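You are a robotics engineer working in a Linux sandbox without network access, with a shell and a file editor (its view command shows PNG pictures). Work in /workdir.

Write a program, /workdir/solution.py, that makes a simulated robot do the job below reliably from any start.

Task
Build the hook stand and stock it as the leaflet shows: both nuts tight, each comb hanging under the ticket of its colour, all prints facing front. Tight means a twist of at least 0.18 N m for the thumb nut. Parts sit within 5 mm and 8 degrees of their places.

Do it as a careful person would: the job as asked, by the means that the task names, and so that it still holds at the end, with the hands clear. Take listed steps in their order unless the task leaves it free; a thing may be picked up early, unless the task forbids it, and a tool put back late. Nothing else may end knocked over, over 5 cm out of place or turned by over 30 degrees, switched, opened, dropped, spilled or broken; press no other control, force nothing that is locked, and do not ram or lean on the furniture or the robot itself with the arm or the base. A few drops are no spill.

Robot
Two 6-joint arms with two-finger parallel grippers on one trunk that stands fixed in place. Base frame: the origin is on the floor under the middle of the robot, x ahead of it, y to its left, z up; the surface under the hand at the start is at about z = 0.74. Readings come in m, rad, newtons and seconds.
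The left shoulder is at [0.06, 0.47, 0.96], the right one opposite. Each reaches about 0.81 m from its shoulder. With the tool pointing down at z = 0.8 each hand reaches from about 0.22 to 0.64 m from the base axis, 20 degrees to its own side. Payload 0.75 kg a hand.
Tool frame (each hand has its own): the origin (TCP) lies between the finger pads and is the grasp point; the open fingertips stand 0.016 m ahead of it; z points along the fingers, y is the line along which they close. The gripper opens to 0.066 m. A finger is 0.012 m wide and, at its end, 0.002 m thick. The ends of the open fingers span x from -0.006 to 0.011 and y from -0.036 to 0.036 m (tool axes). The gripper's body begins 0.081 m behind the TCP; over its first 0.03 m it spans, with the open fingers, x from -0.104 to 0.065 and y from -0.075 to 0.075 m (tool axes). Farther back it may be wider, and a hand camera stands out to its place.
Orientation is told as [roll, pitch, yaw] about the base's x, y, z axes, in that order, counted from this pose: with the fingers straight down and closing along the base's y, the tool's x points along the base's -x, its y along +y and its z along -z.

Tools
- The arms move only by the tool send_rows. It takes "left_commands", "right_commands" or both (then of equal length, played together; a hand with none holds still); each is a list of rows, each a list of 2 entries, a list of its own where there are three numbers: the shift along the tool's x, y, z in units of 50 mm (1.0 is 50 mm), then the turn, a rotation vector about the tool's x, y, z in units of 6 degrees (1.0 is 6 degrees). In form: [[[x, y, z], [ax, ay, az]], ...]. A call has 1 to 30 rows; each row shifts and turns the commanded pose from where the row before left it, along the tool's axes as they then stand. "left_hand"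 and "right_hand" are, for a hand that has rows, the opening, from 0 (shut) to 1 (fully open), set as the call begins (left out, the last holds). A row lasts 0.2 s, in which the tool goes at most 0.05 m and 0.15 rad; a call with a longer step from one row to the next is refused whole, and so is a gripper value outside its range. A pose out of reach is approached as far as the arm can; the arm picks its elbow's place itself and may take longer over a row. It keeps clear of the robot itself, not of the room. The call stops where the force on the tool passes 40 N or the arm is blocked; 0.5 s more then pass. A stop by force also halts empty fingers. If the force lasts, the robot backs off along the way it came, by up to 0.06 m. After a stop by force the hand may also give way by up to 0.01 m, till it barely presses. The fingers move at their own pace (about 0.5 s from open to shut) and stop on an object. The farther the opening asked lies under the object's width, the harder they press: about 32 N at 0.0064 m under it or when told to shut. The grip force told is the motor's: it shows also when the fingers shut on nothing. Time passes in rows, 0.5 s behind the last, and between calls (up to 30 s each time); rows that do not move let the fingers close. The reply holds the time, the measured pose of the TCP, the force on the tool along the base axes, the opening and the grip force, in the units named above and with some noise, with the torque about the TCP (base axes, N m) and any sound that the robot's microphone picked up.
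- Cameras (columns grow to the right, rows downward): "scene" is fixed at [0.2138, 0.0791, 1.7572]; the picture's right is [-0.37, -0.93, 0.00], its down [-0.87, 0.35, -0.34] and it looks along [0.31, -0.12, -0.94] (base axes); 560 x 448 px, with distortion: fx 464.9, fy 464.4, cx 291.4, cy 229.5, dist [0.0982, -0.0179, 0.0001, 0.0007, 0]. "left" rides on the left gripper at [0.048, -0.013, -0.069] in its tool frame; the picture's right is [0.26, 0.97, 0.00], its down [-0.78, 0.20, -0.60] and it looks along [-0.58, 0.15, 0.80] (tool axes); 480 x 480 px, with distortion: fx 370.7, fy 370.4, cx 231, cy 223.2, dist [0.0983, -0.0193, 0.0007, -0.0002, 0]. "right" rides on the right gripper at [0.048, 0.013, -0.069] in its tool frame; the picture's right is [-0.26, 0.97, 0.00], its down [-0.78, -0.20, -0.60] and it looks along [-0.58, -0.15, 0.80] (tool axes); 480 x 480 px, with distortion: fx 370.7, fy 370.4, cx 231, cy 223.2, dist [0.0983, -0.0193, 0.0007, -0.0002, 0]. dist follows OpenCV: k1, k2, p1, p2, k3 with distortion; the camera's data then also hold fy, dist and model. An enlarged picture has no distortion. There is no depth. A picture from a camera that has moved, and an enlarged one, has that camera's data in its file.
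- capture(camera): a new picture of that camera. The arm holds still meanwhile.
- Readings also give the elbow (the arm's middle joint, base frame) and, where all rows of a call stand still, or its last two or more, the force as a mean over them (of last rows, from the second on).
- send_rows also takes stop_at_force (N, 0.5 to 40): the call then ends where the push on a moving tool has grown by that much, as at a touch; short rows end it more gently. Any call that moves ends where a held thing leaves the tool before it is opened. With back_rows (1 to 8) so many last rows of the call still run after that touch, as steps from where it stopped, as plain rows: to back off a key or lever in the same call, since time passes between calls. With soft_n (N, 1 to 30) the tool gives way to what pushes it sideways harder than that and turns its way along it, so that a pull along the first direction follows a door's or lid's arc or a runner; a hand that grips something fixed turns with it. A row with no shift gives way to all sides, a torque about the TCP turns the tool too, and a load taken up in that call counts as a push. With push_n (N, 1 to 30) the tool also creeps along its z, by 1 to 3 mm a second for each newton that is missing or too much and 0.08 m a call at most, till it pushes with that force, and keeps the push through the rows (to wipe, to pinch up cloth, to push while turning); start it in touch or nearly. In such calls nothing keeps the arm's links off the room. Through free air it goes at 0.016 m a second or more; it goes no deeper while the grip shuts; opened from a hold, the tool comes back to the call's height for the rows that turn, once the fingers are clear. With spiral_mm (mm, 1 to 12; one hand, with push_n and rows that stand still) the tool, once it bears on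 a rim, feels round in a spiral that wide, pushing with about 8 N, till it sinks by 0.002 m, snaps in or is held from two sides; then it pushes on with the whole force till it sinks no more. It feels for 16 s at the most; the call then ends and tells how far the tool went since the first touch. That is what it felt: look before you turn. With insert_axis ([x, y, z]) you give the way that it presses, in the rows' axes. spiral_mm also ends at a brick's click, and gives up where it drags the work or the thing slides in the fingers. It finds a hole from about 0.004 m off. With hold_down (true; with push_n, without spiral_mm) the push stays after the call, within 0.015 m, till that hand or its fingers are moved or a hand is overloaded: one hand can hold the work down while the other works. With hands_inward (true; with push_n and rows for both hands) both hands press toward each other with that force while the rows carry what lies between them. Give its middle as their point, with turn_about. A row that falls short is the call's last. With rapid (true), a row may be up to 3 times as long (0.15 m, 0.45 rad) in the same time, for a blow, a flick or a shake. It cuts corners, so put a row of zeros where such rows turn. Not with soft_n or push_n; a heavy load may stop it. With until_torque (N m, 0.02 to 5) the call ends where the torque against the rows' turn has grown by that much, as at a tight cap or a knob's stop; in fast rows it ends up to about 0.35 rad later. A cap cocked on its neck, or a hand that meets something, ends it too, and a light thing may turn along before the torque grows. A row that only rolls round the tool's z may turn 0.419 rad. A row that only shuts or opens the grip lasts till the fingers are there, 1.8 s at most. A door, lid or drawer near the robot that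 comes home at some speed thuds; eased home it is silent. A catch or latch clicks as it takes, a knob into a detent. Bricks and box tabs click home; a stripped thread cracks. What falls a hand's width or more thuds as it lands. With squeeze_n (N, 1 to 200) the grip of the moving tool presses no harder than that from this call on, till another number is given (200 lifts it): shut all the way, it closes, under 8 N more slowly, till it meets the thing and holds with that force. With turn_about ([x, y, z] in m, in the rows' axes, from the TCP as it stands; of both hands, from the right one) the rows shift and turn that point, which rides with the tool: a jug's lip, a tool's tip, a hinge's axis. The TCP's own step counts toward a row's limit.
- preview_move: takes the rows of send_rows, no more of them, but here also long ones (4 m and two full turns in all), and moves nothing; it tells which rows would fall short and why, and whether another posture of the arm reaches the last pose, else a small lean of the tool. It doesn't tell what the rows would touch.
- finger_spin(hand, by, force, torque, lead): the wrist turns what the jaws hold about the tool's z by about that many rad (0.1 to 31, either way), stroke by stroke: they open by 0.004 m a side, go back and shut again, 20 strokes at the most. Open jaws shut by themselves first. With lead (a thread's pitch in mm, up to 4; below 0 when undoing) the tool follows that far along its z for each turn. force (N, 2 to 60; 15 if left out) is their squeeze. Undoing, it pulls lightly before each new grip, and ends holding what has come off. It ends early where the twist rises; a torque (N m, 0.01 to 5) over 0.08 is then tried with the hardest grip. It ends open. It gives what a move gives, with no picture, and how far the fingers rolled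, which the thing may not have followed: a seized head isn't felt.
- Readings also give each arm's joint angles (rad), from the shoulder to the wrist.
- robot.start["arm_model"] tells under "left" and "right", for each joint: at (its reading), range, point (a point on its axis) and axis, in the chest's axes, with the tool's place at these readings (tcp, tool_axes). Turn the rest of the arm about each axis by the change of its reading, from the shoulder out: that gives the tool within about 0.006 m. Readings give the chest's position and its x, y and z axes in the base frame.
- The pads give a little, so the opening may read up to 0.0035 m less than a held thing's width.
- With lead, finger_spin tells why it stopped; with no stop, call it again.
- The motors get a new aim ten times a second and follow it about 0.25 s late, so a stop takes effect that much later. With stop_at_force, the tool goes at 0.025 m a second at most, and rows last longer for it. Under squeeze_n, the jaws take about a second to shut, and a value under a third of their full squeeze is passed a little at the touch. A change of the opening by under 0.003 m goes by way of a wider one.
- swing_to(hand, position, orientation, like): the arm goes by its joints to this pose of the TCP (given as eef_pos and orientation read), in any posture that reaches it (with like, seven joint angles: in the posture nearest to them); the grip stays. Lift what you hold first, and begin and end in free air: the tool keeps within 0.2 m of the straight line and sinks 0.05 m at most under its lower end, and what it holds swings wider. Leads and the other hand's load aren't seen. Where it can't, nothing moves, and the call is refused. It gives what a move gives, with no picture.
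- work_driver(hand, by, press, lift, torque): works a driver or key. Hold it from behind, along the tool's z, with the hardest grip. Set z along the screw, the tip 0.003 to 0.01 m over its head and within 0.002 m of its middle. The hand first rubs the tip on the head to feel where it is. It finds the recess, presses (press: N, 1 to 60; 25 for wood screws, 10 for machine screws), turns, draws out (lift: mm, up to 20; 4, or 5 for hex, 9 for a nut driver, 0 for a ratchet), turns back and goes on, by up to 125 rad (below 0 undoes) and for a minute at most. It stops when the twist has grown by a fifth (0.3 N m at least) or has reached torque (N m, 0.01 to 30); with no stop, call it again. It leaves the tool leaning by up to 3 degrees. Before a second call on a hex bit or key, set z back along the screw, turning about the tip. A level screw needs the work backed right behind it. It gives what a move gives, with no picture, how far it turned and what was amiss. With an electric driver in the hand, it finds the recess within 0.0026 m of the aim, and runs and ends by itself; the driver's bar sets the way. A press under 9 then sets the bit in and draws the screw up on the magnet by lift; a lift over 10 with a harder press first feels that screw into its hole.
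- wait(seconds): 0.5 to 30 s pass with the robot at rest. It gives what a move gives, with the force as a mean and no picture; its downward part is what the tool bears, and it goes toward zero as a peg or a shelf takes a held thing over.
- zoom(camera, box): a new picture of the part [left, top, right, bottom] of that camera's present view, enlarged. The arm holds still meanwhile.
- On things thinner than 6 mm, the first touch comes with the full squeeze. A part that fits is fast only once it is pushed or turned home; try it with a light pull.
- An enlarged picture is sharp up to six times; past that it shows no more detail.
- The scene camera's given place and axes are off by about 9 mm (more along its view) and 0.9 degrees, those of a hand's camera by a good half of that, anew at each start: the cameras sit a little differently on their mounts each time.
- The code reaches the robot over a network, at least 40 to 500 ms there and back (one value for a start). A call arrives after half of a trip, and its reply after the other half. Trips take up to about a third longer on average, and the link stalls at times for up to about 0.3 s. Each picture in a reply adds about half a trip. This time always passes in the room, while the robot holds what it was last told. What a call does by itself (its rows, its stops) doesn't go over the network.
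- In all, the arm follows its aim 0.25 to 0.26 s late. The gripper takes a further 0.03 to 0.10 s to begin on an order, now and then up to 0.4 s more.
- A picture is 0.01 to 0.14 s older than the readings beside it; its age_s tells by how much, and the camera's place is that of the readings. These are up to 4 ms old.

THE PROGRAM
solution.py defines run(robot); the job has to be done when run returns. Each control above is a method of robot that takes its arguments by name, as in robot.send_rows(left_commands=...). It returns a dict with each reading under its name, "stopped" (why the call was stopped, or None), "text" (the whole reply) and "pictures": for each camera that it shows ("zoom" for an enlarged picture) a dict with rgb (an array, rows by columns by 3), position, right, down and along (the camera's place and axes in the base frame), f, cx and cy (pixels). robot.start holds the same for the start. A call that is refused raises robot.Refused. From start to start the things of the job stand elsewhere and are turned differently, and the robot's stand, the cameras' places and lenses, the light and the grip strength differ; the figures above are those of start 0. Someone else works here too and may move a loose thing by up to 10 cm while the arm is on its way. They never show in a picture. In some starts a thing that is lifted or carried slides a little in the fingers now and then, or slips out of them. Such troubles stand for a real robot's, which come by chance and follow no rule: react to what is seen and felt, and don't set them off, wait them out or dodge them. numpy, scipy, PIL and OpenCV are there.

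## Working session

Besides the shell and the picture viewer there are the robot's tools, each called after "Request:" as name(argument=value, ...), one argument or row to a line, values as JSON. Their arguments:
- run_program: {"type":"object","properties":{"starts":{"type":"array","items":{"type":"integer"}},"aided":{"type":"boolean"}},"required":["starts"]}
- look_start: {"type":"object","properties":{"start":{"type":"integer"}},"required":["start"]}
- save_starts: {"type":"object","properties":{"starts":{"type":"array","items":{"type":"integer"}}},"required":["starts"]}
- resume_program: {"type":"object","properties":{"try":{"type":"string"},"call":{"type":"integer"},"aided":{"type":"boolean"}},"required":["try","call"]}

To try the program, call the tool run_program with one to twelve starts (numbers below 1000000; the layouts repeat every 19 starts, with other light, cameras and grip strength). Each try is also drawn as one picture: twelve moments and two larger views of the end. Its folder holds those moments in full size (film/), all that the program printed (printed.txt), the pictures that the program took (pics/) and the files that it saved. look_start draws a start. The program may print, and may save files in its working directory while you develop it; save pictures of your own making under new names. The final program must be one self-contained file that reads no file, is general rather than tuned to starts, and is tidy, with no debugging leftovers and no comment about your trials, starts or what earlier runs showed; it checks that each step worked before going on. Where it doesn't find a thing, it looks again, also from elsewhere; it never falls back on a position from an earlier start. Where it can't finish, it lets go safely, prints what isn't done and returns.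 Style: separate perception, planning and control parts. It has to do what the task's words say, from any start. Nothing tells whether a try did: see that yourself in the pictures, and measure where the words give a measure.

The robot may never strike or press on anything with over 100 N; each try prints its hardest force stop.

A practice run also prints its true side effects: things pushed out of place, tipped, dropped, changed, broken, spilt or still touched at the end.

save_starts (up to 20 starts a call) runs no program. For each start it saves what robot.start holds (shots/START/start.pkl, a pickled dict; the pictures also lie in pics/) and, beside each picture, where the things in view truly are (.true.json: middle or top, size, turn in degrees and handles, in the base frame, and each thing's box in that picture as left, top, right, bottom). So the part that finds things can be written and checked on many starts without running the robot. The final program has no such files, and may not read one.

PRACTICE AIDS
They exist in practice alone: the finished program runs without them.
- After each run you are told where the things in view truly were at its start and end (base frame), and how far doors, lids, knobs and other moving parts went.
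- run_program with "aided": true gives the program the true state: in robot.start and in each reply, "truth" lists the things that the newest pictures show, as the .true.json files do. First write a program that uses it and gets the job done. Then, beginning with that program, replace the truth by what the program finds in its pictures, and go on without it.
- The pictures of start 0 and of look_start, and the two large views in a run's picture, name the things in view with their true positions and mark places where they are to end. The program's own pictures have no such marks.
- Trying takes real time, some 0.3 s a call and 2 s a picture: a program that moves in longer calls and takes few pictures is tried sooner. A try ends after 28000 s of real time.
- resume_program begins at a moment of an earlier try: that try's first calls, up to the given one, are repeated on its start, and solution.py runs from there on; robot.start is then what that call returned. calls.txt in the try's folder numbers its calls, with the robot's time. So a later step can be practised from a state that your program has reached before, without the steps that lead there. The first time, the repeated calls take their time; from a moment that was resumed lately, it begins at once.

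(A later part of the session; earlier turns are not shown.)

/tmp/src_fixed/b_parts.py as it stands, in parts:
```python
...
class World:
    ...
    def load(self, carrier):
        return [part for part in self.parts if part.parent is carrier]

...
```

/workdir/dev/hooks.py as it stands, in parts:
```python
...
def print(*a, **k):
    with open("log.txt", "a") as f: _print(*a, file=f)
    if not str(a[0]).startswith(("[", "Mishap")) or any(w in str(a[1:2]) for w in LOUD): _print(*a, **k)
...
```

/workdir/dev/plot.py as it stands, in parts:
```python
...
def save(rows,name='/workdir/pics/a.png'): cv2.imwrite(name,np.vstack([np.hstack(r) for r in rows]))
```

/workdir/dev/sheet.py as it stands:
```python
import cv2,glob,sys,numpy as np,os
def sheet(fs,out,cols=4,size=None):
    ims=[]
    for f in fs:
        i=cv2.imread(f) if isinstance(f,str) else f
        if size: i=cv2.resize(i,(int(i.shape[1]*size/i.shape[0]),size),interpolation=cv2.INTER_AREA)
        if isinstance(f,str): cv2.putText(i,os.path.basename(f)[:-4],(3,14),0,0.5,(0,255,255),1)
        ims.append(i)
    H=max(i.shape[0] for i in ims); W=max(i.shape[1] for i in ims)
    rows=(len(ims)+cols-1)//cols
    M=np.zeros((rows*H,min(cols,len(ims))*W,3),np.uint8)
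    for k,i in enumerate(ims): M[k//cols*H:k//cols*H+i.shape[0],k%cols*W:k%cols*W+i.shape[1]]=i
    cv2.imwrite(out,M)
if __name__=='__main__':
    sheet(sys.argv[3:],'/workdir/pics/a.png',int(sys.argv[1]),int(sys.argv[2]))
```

```bash
cd /workdir; cat src/c_vision.py
```

```text
# ======================================================================================
# Perception: fitting the shapes' edges to pictures
# ======================================================================================

def camera_pose(picture):
    return trued(pose(picture["position"], np.column_stack([picture["right"], picture["down"], picture["along"]])))


class View:
    """One picture, with the frame of the camera that took it (x right, y down, z along)."""

    def __init__(self, picture, camera):
        self.camera = camera
        self.image = cv2.GaussianBlur(picture["rgb"].astype(np.float32), (0, 0), 0.8)
        self.focal = np.array([picture["f"], picture.get("fy", picture["f"])])
        self.centre = np.array([picture["cx"], picture["cy"]])
        self.radial = np.asarray(picture.get("dist", np.zeros(5)))[:2]
        self.size = np.array(self.image.shape[1::-1])
        self.field = self.flats(np.array([[6.0, 6.0], self.size - 7.0]))

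    def stretch(self, flat):
        r2 = np.minimum((flat ** 2).sum(-1, keepdims=True), 3.0)
        return 1 + self.radial[0] * r2 + self.radial[1] * r2 ** 2

    def pixels(self, flat):
        return flat * self.stretch(flat) * self.focal + self.centre

    def flats(self, pixels):
        flat = bent = (np.asarray(pixels, float) - self.centre) / self.focal
        for _ in range(4):
            flat = bent / self.stretch(flat)
        return flat

    def project(self, points):
        seen = apply(inv(self.camera.world), points)
        return self.pixels(seen[..., :2] / np.maximum(seen[..., 2:], 1e-3))

    def on_level(self, pixels, height):
        """Where the rays through these pixels meet a level plane."""
        T, flat = self.camera.world, self.flats(pixels)
        rays = flat @ T[:3, :2].T + T[:3, 2]
        return T[:3, 3] + rays * (height - T[2, 3]) / rays[..., 2:]

    def inside(self, pixels, margin=0.0):
        return ((pixels >= margin) & (pixels <= self.size - 1 - margin)).all(-1)

    def shows(self, points, margin=0.0):
        return (apply(inv(self.camera.world), points)[..., 2] > 0.02) & self.inside(self.project(points), margin)

    def sample(self, pixels):
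        grid = np.ascontiguousarray(pixels, np.float32)
        return cv2.remap(self.image, grid, None, cv2.INTER_LINEAR, borderMode=cv2.BORDER_REPLICATE)


class Caster:
    """Tells, for rays of one camera, how far they get and which colour they should meet."""

    def __init__(self, camera_pose, things):
        to_camera = inv(camera_pose)
        planes, colours, hulls = [], [], []
        for thing in things:
            T, shape = to_camera @ thing.world, thing.shape
            normals = shape.planes[..., :3] @ T[:3, :3].T
            planes.append(np.concatenate([normals, (shape.planes[..., 3] - normals @ T[:3, 3])[..., None]], -1))
            colours.append(shape.colours)
            hulls.append(apply(T, shape.hulls))
        self.planes = np.concatenate(planes).astype(np.float32)
        rise = self.planes[..., :3] @ to_camera[:3, 2]
        self.colours = np.concatenate(colours) * (0.58 + 0.42 * np.clip(rise, -0.4, 1))[..., None]
        hulls = np.concatenate(hulls)
        flat = hulls[..., :2] / np.maximum(hulls[..., 2:], 1e-4)
        self.low, self.high = flat.min(1), flat.max(1)
        self.low[(hulls[..., 2] < 1e-3).any(1)], self.high[(hulls[..., 2] < 1e-3).any(1)] = -9, 9
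        self.low[(hulls[..., 2] < 1e-3).all(1)] = 99

    def cast(self, flat):
        depth, colour = np.full(len(flat), 9.0), np.tile(ROOM_GREY, (len(flat), 1))
        if not len(flat):
            return depth, colour
        near = np.nonzero((self.low < flat.max(0)).all(1) & (self.high > flat.min(0)).all(1))[0]
        low, high, x, y = self.low[near], self.high[near], flat[:, :1], flat[:, 1:]
        ray, solid = np.nonzero((x > low[:, 0]) & (x < high[:, 0]) & (y > low[:, 1]) & (y < high[:, 1]))
        solid = near[solid]
        planes, aim = self.planes[solid], flat[ray].astype(np.float32)
        slope = planes[..., 0] * aim[:, :1] + planes[..., 1] * aim[:, 1:] + planes[..., 2]
        slope[slope == 0] = 1e-9
        reach = -planes[..., 3] / slope
        entries = np.where(slope < 0, reach, -np.inf)
        face, entry = entries.argmax(1), entries.max(1)
        hit = np.nonzero((entry < np.where(slope > 0, reach, np.inf).min(1)) & (entry > 2 * MM))[0]
        hit = hit[np.argsort(-entry[hit])]
        depth[ray[hit]], colour[ray[hit]] = entry[hit], self.colours[solid[hit], face[hit]]
        return depth, colour


class Edges:
    """Points along the edges of one thing that should show in one view, and what the picture has near them."""
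    CANDIDATES = 4

    def __init__(self, view, thing, caster, spacing, limit):
        self.view, self.thing = view, thing
        shape, T = thing.shape, inv(view.camera.world) @ thing.world
        edge, fraction = self.spread(view, shape, T, spacing)
        start, end = shape.corners[shape.ends[edge, 0]], shape.corners[shape.ends[edge, 1]]
        points = start + (end - start) * fraction[:, None]
        seen = apply(T, points)
        ahead = seen + unit(end - start) @ T[:3, :3].T * 1e-4
        flat = seen[:, :2] / seen[:, 2:]
        along = unit(view.pixels(ahead[:, :2] / ahead[:, 2:]) - view.pixels(flat))
        across = along[:, ::-1] * [1, -1]
        step = across * 1.3 / view.focal
        depth, colour = caster.cast(np.vstack([flat - step, flat + step, flat - step / 20, flat + step / 20]))
        depth, colour = depth.reshape(4, -1), colour.reshape(4, -1, 3)
        painted = shape.paint[edge].any(1)
        colour[0, painted] = shape.paint[edge[painted]]
        contrast = (colour[1] - colour[0]) / (colour[1] + colour[0] + 30).mean(1, keepdims=True)
        strength = np.linalg.norm(contrast, axis=1)
        sharp = painted | (np.abs(colour[3] - colour[2]).max(1) > 3)
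        clear = (depth[2:].max(0) > seen[:, 2] - 0.4 * MM) & (depth[:2].min(0) > seen[:, 2] - 8 * MM)
        keep = np.nonzero(clear & sharp & (strength > 0.07))[0]
        if len(keep) > limit:
            keep = keep[np.linspace(0, len(keep) - 1, limit).astype(int)]
        self.edge, self.fraction, self.points = edge[keep], fraction[keep], points[keep]
        self.pixels, self.across, self.along = view.pixels(flat[keep]), across[keep], along[keep]
        self.contrast, self.strength = unit(contrast[keep]), strength[keep]
        self.scale = view.focal[0] / seen[keep, 2]
        repeats = np.minimum(np.bincount(self.edge, minlength=1)[self.edge], 12)
        self.variance = 0.5 ** 2 + repeats * (0.07 * MM * self.scale) ** 2
        self.reach = self.response = self.offsets = self.weights = None

    @staticmethod
    def spread(view, shape, T, spacing):
        """Even steps in the picture along the edges that face the camera."""
        ends = apply(T, shape.corners)[shape.ends]
        facing = np.einsum("efk,ek->ef", shape.normals @ T[:3, :3].T, ends[:, 0]) < 0
        edge = np.nonzero(np.where(shape.outline_only, facing[:, 0] != facing[:, 1], facing.any(1)))[0]
        start, run = ends[edge, 0], ends[edge, 1] - ends[edge, 0]
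        (left, top), (right, bottom) = view.field
        walls = np.array([[1, 0, -left], [-1, 0, right], [0, 1, -top], [0, -1, bottom], [0, 0, 1]])
        offset, slope = start @ walls.T - [0, 0, 0, 0, 0.02], run @ walls.T + 1e-12
        first = np.maximum(np.where(slope > 0, -offset / slope, 0).max(1), 0)
        last = np.minimum(np.where(slope < 0, -offset / slope, 1).min(1), 1)
        shown = last > first
        edge, start, run, first, last = edge[shown], start[shown], run[shown], first[shown], last[shown]
        a, b = start + run * first[:, None], start + run * last[:, None]
        length = np.linalg.norm(a[:, :2] / a[:, 2:] - b[:, :2] / b[:, 2:], axis=1) * view.focal[0]
        count = np.where(length > 2.5, np.maximum(length // spacing, 1), 0).astype(int)
        which = np.repeat(np.arange(len(edge)), count)
        share = (np.arange(len(which)) - np.repeat(np.cumsum(count) - count, count) + 0.5) / count[which]
        share = share * a[which, 2] / (share * a[which, 2] + (1 - share) * b[which, 2])
        return edge[which], first[which] + share * (last - first)[which]

    def __len__(self):
        return len(self.points)

    def scan(self, reach):
        """How much the picture looks like the expected edge, at each pixel across it (0 to 1)."""
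        self.reach = reach = int(np.ceil(reach)) + 1
        steps = np.arange(-reach - 1, reach + 2.0)
        line = self.pixels[:, None] + steps[:, None] * self.across[:, None]
        profile = sum(self.view.sample(line + k * self.along[:, None]) for k in (-1.5, 0, 1.5)) / 3
        change = profile[:, 2:] - profile[:, :-2]
        match = np.einsum("nsk,nk->ns", change, self.contrast)
        agreement = np.maximum(match, 0) / (np.linalg.norm(change, axis=2) + 1e-3)
        rise = np.maximum(match, 0) * self.view.inside(line[:, 1:-1], 1)
        level = (profile[:, 2:] + profile[:, :-2]).mean(2) + 30
        relative = rise * agreement / level / np.minimum(0.05 + 0.25 * self.strength, 0.16)[:, None]
        self.response = relative ** 2 / (relative ** 2 + 0.6)
        before, middle, after = rise[:, :-2], rise[:, 1:-1], rise[:, 2:]
        peaks = np.where((middle > before) & (middle >= after), self.response[:, 1:-1], 0)
        best = np.argsort(-peaks, axis=1)[:, :self.CANDIDATES]
        before, middle, after = (np.take_along_axis(side, best, 1) for side in (before, middle, after))
        self.weights = np.take_along_axis(peaks, best, 1)
        self.offsets = best + 1 - reach + np.clip((after - before) / (4 * middle - 2 * (before + after) + 1e-6), -1, 1)

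    def moved(self):
        """How far across its edge each point lies now from where the picture was scanned."""
        return ((self.view.project(apply(self.thing.world, self.points)) - self.pixels) * self.across).sum(1)

    def gradient(self, frame, pivot):
        """Pixels across the edges for each unit of a twist of this frame, in the axes of its pivot."""
        sign = (frame in self.thing.chain()) - (frame in self.view.camera.chain())
        if not sign:
            return None
        T, points = self.view.camera.world, apply(self.thing.world, self.points)
        seen = (points - T[:3, 3]) @ T[:3, :3]
        flat = seen[:, :2] / seen[:, 2:]
        pull = np.column_stack([self.across, -(self.across * flat).sum(1)]) @ T[:3, :3].T
        pull *= sign * self.view.focal[0] * self.view.stretch(flat) / seen[:, 2:]
        axes = frame.world @ pivot
        return np.hstack([pull @ axes[:3, :3], cross(points - axes[:3, 3], pull) @ axes[:3, :3]])

    def matches(self, moved, tolerance):
        """For each point: the pixels to its likeliest edge in the picture, and the trust in that."""
        errors = self.offsets - moved[:, None]
        trust = self.weights / (1 + (errors / np.reshape(tolerance, (-1, 1))) ** 2) ** 2
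        best = trust.argmax(1)[:, None]
        return np.take_along_axis(errors, best, 1)[:, 0], np.take_along_axis(trust, best, 1)[:, 0]


Doubt = namedtuple("Doubt", "sizes pivot")


def doubt(shift_mm, turn_deg, pivot=np.eye(4)):
    """Standard deviations of a frame's place, along and about the axes of a pivot that is fixed in it."""
    return Doubt(np.concatenate([np.broadcast_to(shift_mm, 3) * MM, np.broadcast_to(turn_deg, 3) * DEG]), pivot)


class Fit:
    """Moves the free frames, each within its doubt, till the edges of the things lie on those in the views.

    Edges whose place in a view hangs on one of the pending frames are left out.
    """

    def __init__(self, views, subjects, scenery, free, pending=(), limit=250):
        self.views, self.subjects, self.scenery, self.limit = views, subjects, scenery, limit
        self.frames, self.pending = list(free), set(pending)
        self.doubts = np.concatenate([unsure.sizes for unsure in free.values()])
        self.pivots = [unsure.pivot for unsure in free.values()]
        self.priors = self.state()
        self.edges, self.normal, self.seen = [], np.eye(len(self.doubts)), {}

    def state(self):
        return [frame.local.copy() for frame in self.frames]

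    def restore(self, state):
        for frame, local in zip(self.frames, state):
            frame.local = local.copy()

    def sample(self):
        self.edges = []
        for view in self.views:
            things = [thing for thing in self.subjects if self.matters(view, thing)]
            if things:
                caster = Caster(view.camera.world, [thing for thing in self.scenery if self.in_sight(view, thing)])
                self.edges += [Edges(view, thing, caster, 6, self.limit) for thing in things]
        self.edges = [edges for edges in self.edges if len(edges) >= 3]
        return bool(self.edges)

    def matters(self, view, thing):
        between = set(thing.chain()) ^ set(view.camera.chain())
        return not between & self.pending and not between.isdisjoint(self.frames) and self.in_sight(view, thing)

    @staticmethod
    def in_sight(view, thing):
        corners = apply(inv(view.camera.world) @ thing.world, thing.shape.bounds)
        low, high = view.field
        flat, depth = corners[:, :2], corners[:, 2:]
        return (depth > 0).any() and (flat > low * depth).any(0).all() and (flat < high * depth).any(0).all()

    def jacobian(self, edges):
        """Pixels across the edges for each standard deviation of each free frame."""
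        result = np.zeros((len(edges), len(self.doubts)))
        for i, (frame, pivot) in enumerate(zip(self.frames, self.pivots)):
            gradient = edges.gradient(frame, pivot)
            if gradient is not None:
                result[:, 6 * i:6 * i + 6] = gradient
        return result * self.doubts

    def step(self, change):
        for frame, pivot, twist in zip(self.frames, self.pivots, (change * self.doubts).reshape(-1, 6)):
            frame.local = trued(frame.local @ pivot @ pose(twist[:3], rot(twist[3:])) @ inv(pivot))

    def drift(self):
        moves = [inv(prior @ pivot) @ frame.local @ pivot
                 for prior, frame, pivot in zip(self.priors, self.frames, self.pivots)]
        return np.concatenate([twist_between(np.eye(4), move) for move in moves]) / self.doubts

    def search(self, keep):
        """The best few changes from a coarse search, two principal directions at a time."""
        jacobian = np.vstack([self.jacobian(edges) for edges in self.edges])
        power, axes = np.linalg.eigh(jacobian.T @ jacobian / len(jacobian))
        sizes, axes = np.sqrt(np.maximum(power[::-1], 1e-12)), axes[:, ::-1]
        reach = int(min(3.0 * np.percentile(np.linalg.norm(jacobian, axis=1), 85) + 4, 200))
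        for edges in self.edges:
            edges.scan(reach)
        thin = slice(None, None, 1 + len(jacobian) // 350)
        response = np.vstack([edges.response for edges in self.edges])[thin].astype(np.float32)
        effect = (jacobian @ axes)[thin].astype(np.float32)
        rows = np.arange(len(response)) * (response.shape[1] + 2)
        beam = np.zeros((1, len(sizes)))
        for first in range(0, 6, 2):
            if sizes[first] < 1.0:
                break
            slack = max(1.2, 0.6 * np.linalg.norm(sizes[first + 2:]), sizes[first] / 12)
            table = cv2.dilate(response, np.ones((1, 2 * int(slack) + 1), np.uint8))
            table = cv2.GaussianBlur(table, (0, 1), slack / 2)
            table = np.pad(table - 0.6 * table.mean(1, keepdims=True), ((0, 0), (1, 1)))
            counts = [int(min(3 * sizes[k] / slack, 30)) for k in (first, first + 1)]
            grid = np.array(list(itertools.product(*(np.linspace(-3, 3, 2 * n + 1) * (n > 0) for n in counts))))
            trials = np.repeat(beam, len(grid), 0)
            trials[:, first:first + 2] = np.tile(grid, (len(beam), 1))
            columns = trials[:, :first + 2].astype(np.float32) @ effect[:, :first + 2].T + reach + 2.5
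            scores = table.ravel()[rows + np.clip(columns, 0, table.shape[1] - 1).astype(np.int32)].mean(1)
            scores -= 0.004 * (trials ** 2).sum(1)
            beam = []
            while len(beam) < keep + 2 and scores.max() > -9:
                beam.append(trials[scores.argmax()])
                scores[np.linalg.norm((trials - beam[-1]) * sizes, axis=1) < 2 * slack] = -99
            beam = np.array(beam)
        return beam[:keep] @ axes.T

    def refine(self, tolerances):
        """Gauss-Newton steps with ever stricter matches; gives the share of edge points that were found."""
        if not self.sample():
            return 0.0
        for edges in self.edges:
            edges.scan(2 * tolerances[0] + 2)
        jacobians = [self.jacobian(edges) for edges in self.edges]
        for tolerance in tolerances:
            self.normal, pull = np.eye(len(self.doubts)), -self.drift()
            for edges, jacobian in zip(self.edges, jacobians):
                errors, trust = edges.matches(edges.moved(), np.hypot(tolerance, 0.2 * MM * edges.scale))
                weighted = jacobian.T * trust / (edges.variance + (tolerance / 3) ** 2)
                self.normal += weighted @ jacobian
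                pull += weighted @ errors
            self.step(np.linalg.solve(self.normal, pull))
        return self.support()

    def solve(self, tries=3):
        if not self.sample():
            return self
        start, results = self.state(), []
        for change in self.search(tries) if tries else [0.0]:
            self.restore(start)
            self.step(change)
            support = self.refine((5, 4, 3, 2, 1.5))
            results.append((support - 0.003 * (self.drift() ** 2).sum(), self.state()))
            if support > 0.75:
                break
        self.restore(max(results, key=lambda result: result[0])[1])
        self.refine((2.5, 1.5, 1.2, 1.0))
        return self

    def chosen(self, thing, view):
        return [edges for edges in self.edges if thing in (None, edges.thing) and view in (None, edges.view)]

    def support(self, thing=None, view=None):
        """Share of the edge points (of one thing, in one view) that lie on a fitting edge in the pictures."""
        trust = [edges.matches(edges.moved(), np.hypot(2.5, 0.5 * MM * edges.scale))[1]
                 for edges in self.chosen(thing, view)]
        return float(np.minimum(np.concatenate(trust) * 1.4, 1).mean()) if trust else 0.0

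    def count(self, thing=None, view=None):
        return sum(map(len, self.chosen(thing, view)))

    def foresee(self):
        """What these views would tell if their edges showed as they should."""
        self.sample()
        information = np.zeros_like(self.normal)
        for edges in self.edges:
            jacobian = self.jacobian(edges)
            information += (jacobian.T * np.minimum(edges.strength, 0.6) / (edges.variance + 1)) @ jacobian
        return information

    def spread(self, thing, other, point):
        """Standard deviations of the place of a point of one thing against another (base axes)."""
        effect = np.zeros((6, len(self.doubts)))
        for i, (frame, pivot) in enumerate(zip(self.frames, self.pivots)):
            T = frame.world @ pivot
            block = np.kron(np.eye(2), T[:3, :3])
            block[:3, 3:] = cross(T[:3, :3].T, apply(thing.world, point) - T[:3, 3]).T
            effect[:, 6 * i:6 * i + 6] = block * ((frame in thing.chain()) - (frame in other.chain()))
        effect *= self.doubts
        return np.sqrt(np.diag(effect @ np.linalg.solve(self.normal, effect.T)))


def fit_in_turn(views, subjects, scenery, free, order):
    """Finds some of the free frames one after the other, and then fits them all together."""
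    together = Fit(views, subjects, scenery, free)
    for i, frame in enumerate(order):
        Fit(views, subjects, scenery, {frame: free[frame]}, order[i + 1:]).solve()
    together.refine((3, 2, 1.5, 1.2, 1.0))
    return together


# ======================================================================================
# Perception: finding a thing by its colour and outline
# ======================================================================================

def tones(rgb):
    """Colours as a complex number whose angle is the hue and whose size is the depth of the colour."""
    red, green, blue = np.moveaxis(np.log(np.asarray(rgb, np.float32) + 12), -1, 0)
    return (red - green) / 2 ** 0.5 + 1j * (red + green - 2 * blue) / 6 ** 0.5


def colour_gain(view, scenery):
    """What the picture's channels must be multiplied by to show the known things in their own colours."""
    grid = np.stack(np.meshgrid(*(np.linspace(3, size - 4, 30) for size in view.size)), -1)
    _, expected = Caster(view.camera.world, scenery).cast(view.flats(grid.reshape(-1, 2)))
    known = (expected.mean(1) > 70) & (expected != ROOM_GREY).any(1)
    seen = view.sample(grid).reshape(-1, 3)[known] + 1
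    return np.median(expected[known] / seen, 0) if known.sum() > 20 else np.ones(3)


def likeness(rgb, colour):
    """From -1 to 1: whether each pixel has this colour rather than another of the kit or the table."""
    seen, own, light = tones(rgb), tones(colour), np.mean(rgb, -1)
    if abs(own) < 0.1:
        return np.clip(np.minimum((0.13 - np.abs(seen)) / 0.04, (light - 140) / 20), -1, 1)
    rival = np.min([np.abs(np.angle(seen / tones(paint))) for paint in PALETTE if paint != colour], 0)
    least = min(0.5 if abs(np.angle(own / tones(WOOD))) < 0.9 else 0.1, 0.6 * abs(own))
    tests = (rival - np.abs(np.angle(seen / own))) / 0.1, (np.abs(seen) - least) / 0.05, (light - 25) / 10
    return np.clip(np.min(tests, 0), -1, 1)


def silhouette(view, placed, corner=(0, 0), size=None, scale=1.0):
    """A mask of where these (shape, pose) pairs lie in a window of the view."""
    mask = np.zeros(tuple(view.size if size is None else size)[::-1], np.uint8)
    to_camera = inv(view.camera.world)
    for shape, T in placed:
        hulls = apply(to_camera @ T, shape.hulls)
        for hull in hulls[(hulls[..., 2] > 0.02).all(1)]:
            outline = (view.pixels(hull[:, :2] / hull[:, 2:]) * scale - corner).clip(-4000, 4000)
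            cv2.fillConvexPoly(mask, cv2.convexHull(np.int32(outline * 16)), 1, shift=4)
    return mask


def template(view, shape, T, corner, half, scale):
    """Where a shape should show its colour in a window of the view; white shows only on the faces that are lit."""
    mask = np.float32(silhouette(view, [(shape, T)], corner, (2 * half, 2 * half), scale))
    if abs(tones(shape.colour)) < 0.1:
        flat = view.flats((np.column_stack([columns, rows]) + corner) / scale)
        depth, colour = Caster(view.camera.world, [Frame("", T, None, shape)]).cast(flat)
        mask[rows, columns] = (depth < 8) & (colour.mean(1) > 0.8 * np.mean(shape.colour))
    return mask


def blobs(view, evidence, shape):
    """The pixels in the middle of the largest patches of evidence that could be this shape."""
    gap = 1 + 2 * int(0.04 * shape.radius * view.focal[0] / (view.camera.world[2, 3] - TABLE_HEIGHT))
    patches = cv2.morphologyEx(np.uint8(cv2.blur(evidence, (3, 3)) > 0.3), cv2.MORPH_CLOSE, np.ones((gap, gap)))
    _, _, boxes, middles = cv2.connectedComponentsWithStats(patches)
    depths = apply(inv(view.camera.world), view.on_level(middles, TABLE_HEIGHT + 10 * MM))[:, 2]
    shares = boxes[:, 2:4].max(1) * depths / view.focal[0] / shape.radius
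    return [middles[k] for k in 1 + np.argsort(-boxes[1:, 4])[:4] if shares[k] > 0.25]


def sightings(view, evidence, shape, lies, ground, count=4):
    """The likeliest poses of a shape that lies on the ground in one of these ways, with their scores."""
    found = []
    for blob in blobs(view, evidence, shape):
        spot = view.on_level(blob, TABLE_HEIGHT + 10 * MM)
        pixels = shape.radius * view.focal[0] / apply(inv(view.camera.world), spot)[2]
        scale = min(1.0, 50 / pixels)
        half, middle = int(pixels * scale * 1.5) + 6, np.round(blob * scale).astype(int)
        small = cv2.resize(evidence, None, fx=scale, fy=scale, interpolation=cv2.INTER_AREA)
        window = np.pad(small, 2 * half + 2)[middle[1] + 2:, middle[0] + 2:][:4 * half, :4 * half] + 0.15
        for lie, yaw in itertools.product(lies, range(0, 360, 4 if shape.radius > 0.1 else 12)):
            T = pose((*spot[:2], ground(spot)), about_z(yaw * DEG)) @ lie
            mask = template(view, shape, T, middle - half, half, scale)
            _, score, _, best = cv2.minMaxLoc(cv2.matchTemplate(window, mask, cv2.TM_CCORR))
            there = view.on_level(blob + (np.array(best) - half) / scale, spot[2])
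            if score > 0.15 * mask.sum() > 0:
                found.append((score ** 2 / mask.sum() / scale ** 2, shifted(T, there - spot)))
    chosen = []
    for _, T in sorted(found, key=lambda entry: -entry[0]):
        gaps = [gap_between(T, other) for other in chosen]
        if len(chosen) < count and all(shift > 0.02 or turn > 0.3 for shift, turn in gaps):
            chosen.append(T)
    return chosen
```

```bash
cd /workdir; cat dev/look.py; rm -f pics/a.png; python3 dev/look.py 035_start21 47 48
```

```text
"""python3 dev/look.py RUN N [N...]: redo measurement N and draw it"""
from base0 import *
globals().update({k:v for k,v in dev().items() if k[:2]!='__'})
def load_look(run,n):
    d=sorted(glob.glob(f'/workdir/runs/{run}*'))[0]
    job,views,focus,scale=undump(f'{d}/look{int(n):03d}.pkl'); DEV['job']=job
    return job,views,focus,scale
if __name__=='__main__':
    ims=[]
    for n in sys.argv[2:]:
        job,views,focus,scale=load_look(sys.argv[1],n)
        if scale is None:
            job.eyes.search(views,focus); fit=Fit(views,job.world.things()[1:],job.eyes.scenery(),{v.camera:doubt(1e-3,1e-3) for v in views}); fit.refine((1,))
        else: fit=job.eyes.measure(views,focus,scale)
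        ims+=[draw(v,fit.edges) for v in views]
    sheet(ims,'pics/a.png',min(4,len(ims)) if len(ims)!=6 else 3)
[0 0s 0r]  look1 x1.0 110_left:0.73/268 | panel:0.57/107 | left hand [-0.62 -0.86  0.07  0.03  0.02 -0.07]; panel [ 0.06 -0.05  0.    0.05  0.08 -0.04] 0.3s
[0 0s 1r]  look2 x1.0 111_left:0.56/188 | panel:0.41/51 | left hand [-0.23  0.55  0.31  0.01  0.08 -0.04]; panel [-0.   -0.43  0.    4.5  -0.05  0.13] 0.3s
```

View /workdir/pics/a.png

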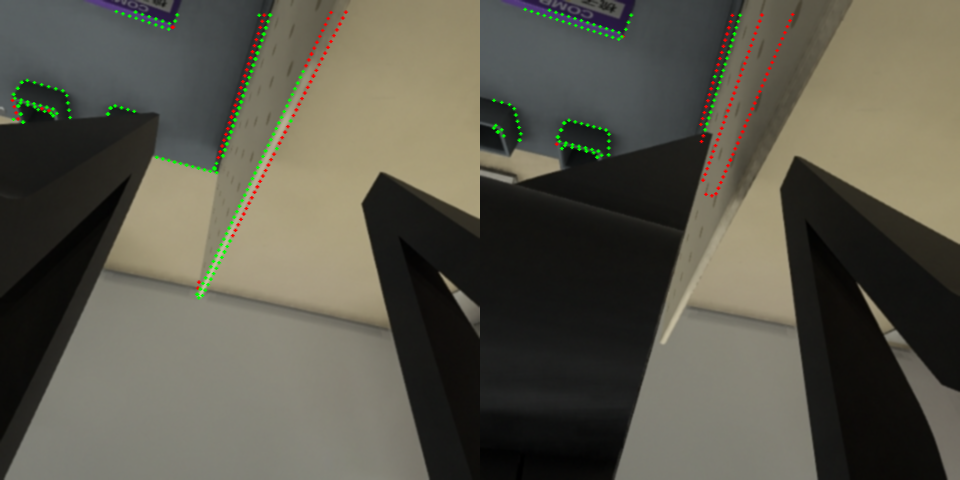

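```bash
cd /workdir; ls runs/035_start54/pics | tr '\n' ' '; rm -f pics/a.png; python3 dev/sheet.py 2 700 runs/035_start54/pics/000_scene.png $(ls runs/035_start54/pics/*scene.png | tail -1)
```

```text
000_left.json 000_left.png 000_right.json 000_right.png 000_scene.json 000_scene.png 004_scene.json 004_scene.png 007_scene.json 007_scene.png 010_scene.json 010_scene.png 
```

View /workdir/pics/a.png

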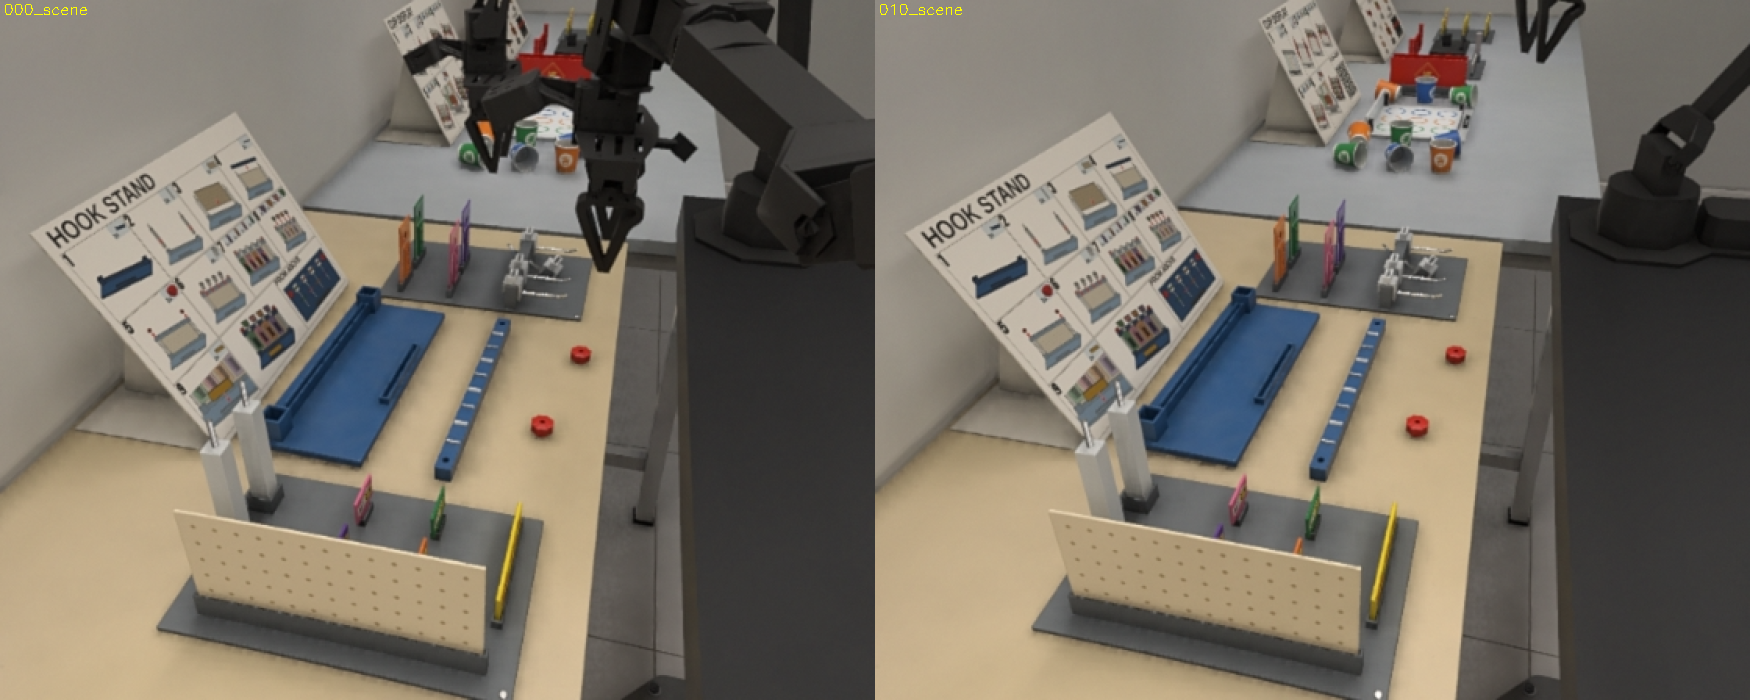

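Request:
save_starts(
  starts=[100,101,102,103,104,105,106,107,108,109,110,111,112,113,114,115,116,117,118,119],
)

```text
shots/100: start.pkl, pics/000_scene.true.json, pics/000_right.true.json, pics/000_left.true.json
shots/101: start.pkl, pics/000_scene.true.json, pics/000_right.true.json, pics/000_left.true.json
shots/102: start.pkl, pics/000_scene.true.json, pics/000_right.true.json, pics/000_left.true.json
shots/103: start.pkl, pics/000_scene.true.json, pics/000_right.true.json, pics/000_left.true.json
shots/104: start.pkl, pics/000_scene.true.json, pics/000_right.true.json, pics/000_left.true.json
shots/105: start.pkl, pics/000_scene.true.json, pics/000_right.true.json, pics/000_left.true.json
shots/106: start.pkl, pics/000_scene.true.json, pics/000_right.true.json, pics/000_left.true.json
shots/107: start.pkl, pics/000_scene.true.json, pics/000_right.true.json, pics/000_left.true.json
shots/108: start.pkl, pics/000_scene.true.json, pics/000_right.true.json, pics/000_left.true.json
shots/109: start.pkl, pics/000_scene.true.json, pics/000_right.true.json, pics/000_left.true.json
shots/110: start.pkl, pics/000_scene.true.json, pics/000_right.true.json, pics/000_left.true.json
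shots/111: start.pkl, pics/000_scene.true.json, pics/000_right.true.json, pics/000_left.true.json
shots/112: start.pkl, pics/000_scene.true.json, pics/000_right.true.json, pics/000_left.true.json
shots/113: start.pkl, pics/000_scene.true.json, pics/000_right.true.json, pics/000_left.true.json
shots/114: start.pkl, pics/000_scene.true.json, pics/000_right.true.json, pics/000_left.true.json
shots/115: start.pkl, pics/000_scene.true.json, pics/000_right.true.json, pics/000_left.true.json
shots/116: start.pkl, pics/000_scene.true.json, pics/000_right.true.json, pics/000_left.true.json
shots/117: start.pkl, pics/000_scene.true.json, pics/000_right.true.json, pics/000_left.true.json
shots/118: start.pkl, pics/000_scene.true.json, pics/000_right.true.json, pics/000_left.true.json
shots/119: start.pkl, pics/000_scene.true.json, pics/000_right.true.json, pics/000_left.true.json
```

Request:
save_starts(
  starts=[120,121,122,123,124,125,126,127,128,129,130,131,132,133,134,135,136,137,138,139],
)

```text
shots/120: start.pkl, pics/000_scene.true.json, pics/000_right.true.json, pics/000_left.true.json
shots/121: start.pkl, pics/000_scene.true.json, pics/000_right.true.json, pics/000_left.true.json
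shots/122: start.pkl, pics/000_scene.true.json, pics/000_right.true.json, pics/000_left.true.json
shots/123: start.pkl, pics/000_scene.true.json, pics/000_right.true.json, pics/000_left.true.json
shots/124: start.pkl, pics/000_scene.true.json, pics/000_right.true.json, pics/000_left.true.json
shots/125: start.pkl, pics/000_scene.true.json, pics/000_right.true.json, pics/000_left.true.json
shots/126: start.pkl, pics/000_scene.true.json, pics/000_right.true.json, pics/000_left.true.json
shots/127: start.pkl, pics/000_scene.true.json, pics/000_right.true.json, pics/000_left.true.json
shots/128: start.pkl, pics/000_scene.true.json, pics/000_right.true.json, pics/000_left.true.json
shots/129: start.pkl, pics/000_scene.true.json, pics/000_right.true.json, pics/000_left.true.json
shots/130: start.pkl, pics/000_scene.true.json, pics/000_right.true.json, pics/000_left.true.json
shots/131: start.pkl, pics/000_scene.true.json, pics/000_right.true.json, pics/000_left.true.json
shots/132: start.pkl, pics/000_scene.true.json, pics/000_right.true.json, pics/000_left.true.json
shots/133: start.pkl, pics/000_scene.true.json, pics/000_right.true.json, pics/000_left.true.json
shots/134: start.pkl, pics/000_scene.true.json, pics/000_right.true.json, pics/000_left.true.json
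shots/135: start.pkl, pics/000_scene.true.json, pics/000_right.true.json, pics/000_left.true.json
shots/136: start.pkl, pics/000_scene.true.json, pics/000_right.true.json, pics/000_left.true.json
shots/137: start.pkl, pics/000_scene.true.json, pics/000_right.true.json, pics/000_left.true.json
shots/138: start.pkl, pics/000_scene.true.json, pics/000_right.true.json, pics/000_left.true.json
shots/139: start.pkl, pics/000_scene.true.json, pics/000_right.true.json, pics/000_left.true.json
```

Request:
save_starts(
  starts=[140,141,142,143,144,145,146,147,148,149,150,151,152,153,154,155,156,157,158,54],
)

```text
shots/140: start.pkl, pics/000_scene.true.json, pics/000_right.true.json, pics/000_left.true.json
shots/141: start.pkl, pics/000_scene.true.json, pics/000_right.true.json, pics/000_left.true.json
shots/142: start.pkl, pics/000_scene.true.json, pics/000_right.true.json, pics/000_left.true.json
shots/143: start.pkl, pics/000_scene.true.json, pics/000_right.true.json, pics/000_left.true.json
shots/144: start.pkl, pics/000_scene.true.json, pics/000_right.true.json, pics/000_left.true.json
shots/145: start.pkl, pics/000_scene.true.json, pics/000_right.true.json, pics/000_left.true.json
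shots/146: start.pkl, pics/000_scene.true.json, pics/000_right.true.json, pics/000_left.true.json
shots/147: start.pkl, pics/000_scene.true.json, pics/000_right.true.json, pics/000_left.true.json
shots/148: start.pkl, pics/000_scene.true.json, pics/000_right.true.json, pics/000_left.true.json
shots/149: start.pkl, pics/000_scene.true.json, pics/000_right.true.json, pics/000_left.true.json
shots/150: start.pkl, pics/000_scene.true.json, pics/000_right.true.json, pics/000_left.true.json
shots/151: start.pkl, pics/000_scene.true.json, pics/000_right.true.json, pics/000_left.true.json
shots/152: start.pkl, pics/000_scene.true.json, pics/000_right.true.json, pics/000_left.true.json
shots/153: start.pkl, pics/000_scene.true.json, pics/000_right.true.json, pics/000_left.true.json
shots/154: start.pkl, pics/000_scene.true.json, pics/000_right.true.json, pics/000_left.true.json
shots/155: start.pkl, pics/000_scene.true.json, pics/000_right.true.json, pics/000_left.true.json
shots/156: start.pkl, pics/000_scene.true.json, pics/000_right.true.json, pics/000_left.true.json
shots/157: start.pkl, pics/000_scene.true.json, pics/000_right.true.json, pics/000_left.true.json
shots/158: start.pkl, pics/000_scene.true.json, pics/000_right.true.json, pics/000_left.true.json
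shots/54: start.pkl, pics/000_scene.true.json, pics/000_right.true.json, pics/000_left.true.json
```

```bash
cd /workdir; python3 - <<'E'
import json,glob,numpy as np
from PIL import Image, ImageDraw
ns=sorted(int(d.split('/')[-1]) for d in glob.glob('shots/*'))
print(' | '.join(f"{n}:"+','.join(f"{v:.2f}" for v in json.load(open(f'shots/{n}/pics/000_scene.json'))['position'])+f" f{json.load(open(f'shots/{n}/pics/000_scene.json'))['f']:.0f}" for n in ns))
big=[n for n in ns if n>=100]
W,H=200,160
im=Image.new('RGB',(W*10,H*6))
for i,n in enumerate(big):
    a=Image.open(f'shots/{n}/pics/000_scene.png').resize((W,H),Image.LANCZOS); ImageDraw.Draw(a).text((2,2),str(n),fill=(255,0,0)); im.paste(a,(i%10*W,i//10*H))
im.save('pics/a.png')
E
```

```text
0:0.21,0.08,1.76 f465 | 1:0.20,0.13,1.74 f400 | 2:0.30,0.04,1.78 f535 | 3:0.24,-0.03,1.76 f468 | 4:0.20,0.31,1.73 f395 | 5:0.13,0.28,1.75 f458 | 6:0.15,0.19,1.73 f427 | 7:0.26,0.25,1.74 f395 | 8:0.17,0.24,1.76 f463 | 9:0.18,0.22,1.77 f438 | 10:0.09,0.15,2.09 f601 | 11:0.27,0.14,1.77 f420 | 12:0.28,0.34,1.72 f396 | 13:-0.04,0.14,2.05 f601 | 14:0.03,0.40,2.09 f601 | 15:0.16,-0.17,2.15 f601 | 16:0.10,-1.07,1.60 f601 | 17:0.02,0.18,2.06 f601 | 18:0.25,-0.15,1.76 f502 | 54:0.28,0.64,1.33 f463 | 100:0.07,-0.23,2.13 f601 | 101:0.20,0.14,1.76 f425 | 102:-0.01,0.16,2.05 f601 | 103:0.24,0.33,1.75 f412 | 104:0.20,0.74,1.44 f443 | 105:0.19,0.24,1.74 f456 | 106:0.24,0.16,1.76 f503 | 107:0.32,0.18,1.77 f430 | 108:0.11,-0.07,2.10 f601 | 109:0.11,-0.46,1.59 f531 | 110:0.30,-0.44,1.77 f419 | 111:0.14,-0.13,2.11 f601 | 112:0.14,-0.23,2.09 f601 | 113:0.11,0.08,2.10 f601 | 114:0.29,0.12,1.77 f457 | 115:0.15,0.12,1.73 f424 | 116:0.14,0.13,2.10 f601 | 117:0.34,-0.11,1.78 f533 | 118:0.13,0.30,1.72 f421 | 119:0.06,-0.82,1.84 f601 | 120:0.03,0.09,2.09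 f601 | 121:0.26,0.21,1.75 f398 | 122:0.23,-0.10,1.76 f423 | 123:0.12,0.13,1.77 f480 | 124:0.26,0.29,1.75 f402 | 125:0.08,0.14,2.09 f601 | 126:0.31,0.30,1.74 f395 | 127:0.05,0.20,2.08 f601 | 128:0.20,0.42,1.75 f423 | 129:0.27,-0.36,1.79 f443 | 130:0.28,-0.07,1.78 f487 | 131:0.23,0.23,1.73 f409 | 132:0.25,-0.15,1.76 f411 | 133:0.28,-0.11,1.77 f457 | 134:-0.04,-0.35,2.05 f601 | 135:0.07,0.24,2.06 f601 | 136:0.29,-0.00,1.76 f456 | 137:-0.31,0.71,2.23 f601 | 138:0.20,0.25,1.78 f432 | 139:0.19,0.15,1.75 f425 | 140:0.22,0.15,1.75 f441 | 141:-0.00,0.28,2.07 f601 | 142:-0.08,-0.53,1.93 f601 | 143:0.28,0.08,1.77 f468 | 144:0.17,0.18,1.73 f454 | 145:0.29,0.11,1.77 f470 | 146:0.07,0.32,2.06 f601 | 147:0.15,-0.15,1.77 f484 | 148:0.31,-0.08,1.83 f500 | 149:0.27,0.13,1.74 f394 | 150:0.28,-0.00,1.78 f531 | 151:0.25,0.32,1.73 f396 | 152:0.27,0.10,1.77 f456 | 153:0.17,0.07,1.74 f458 | 154:0.30,-0.13,1.78 f539 | 155:0.30,0.02,1.76 f446 | 156:0.20,0.30,1.74 f396 | 157:0.23,0.06,1.82 f492 | 158:0.05,0.19,2.08 f601
```

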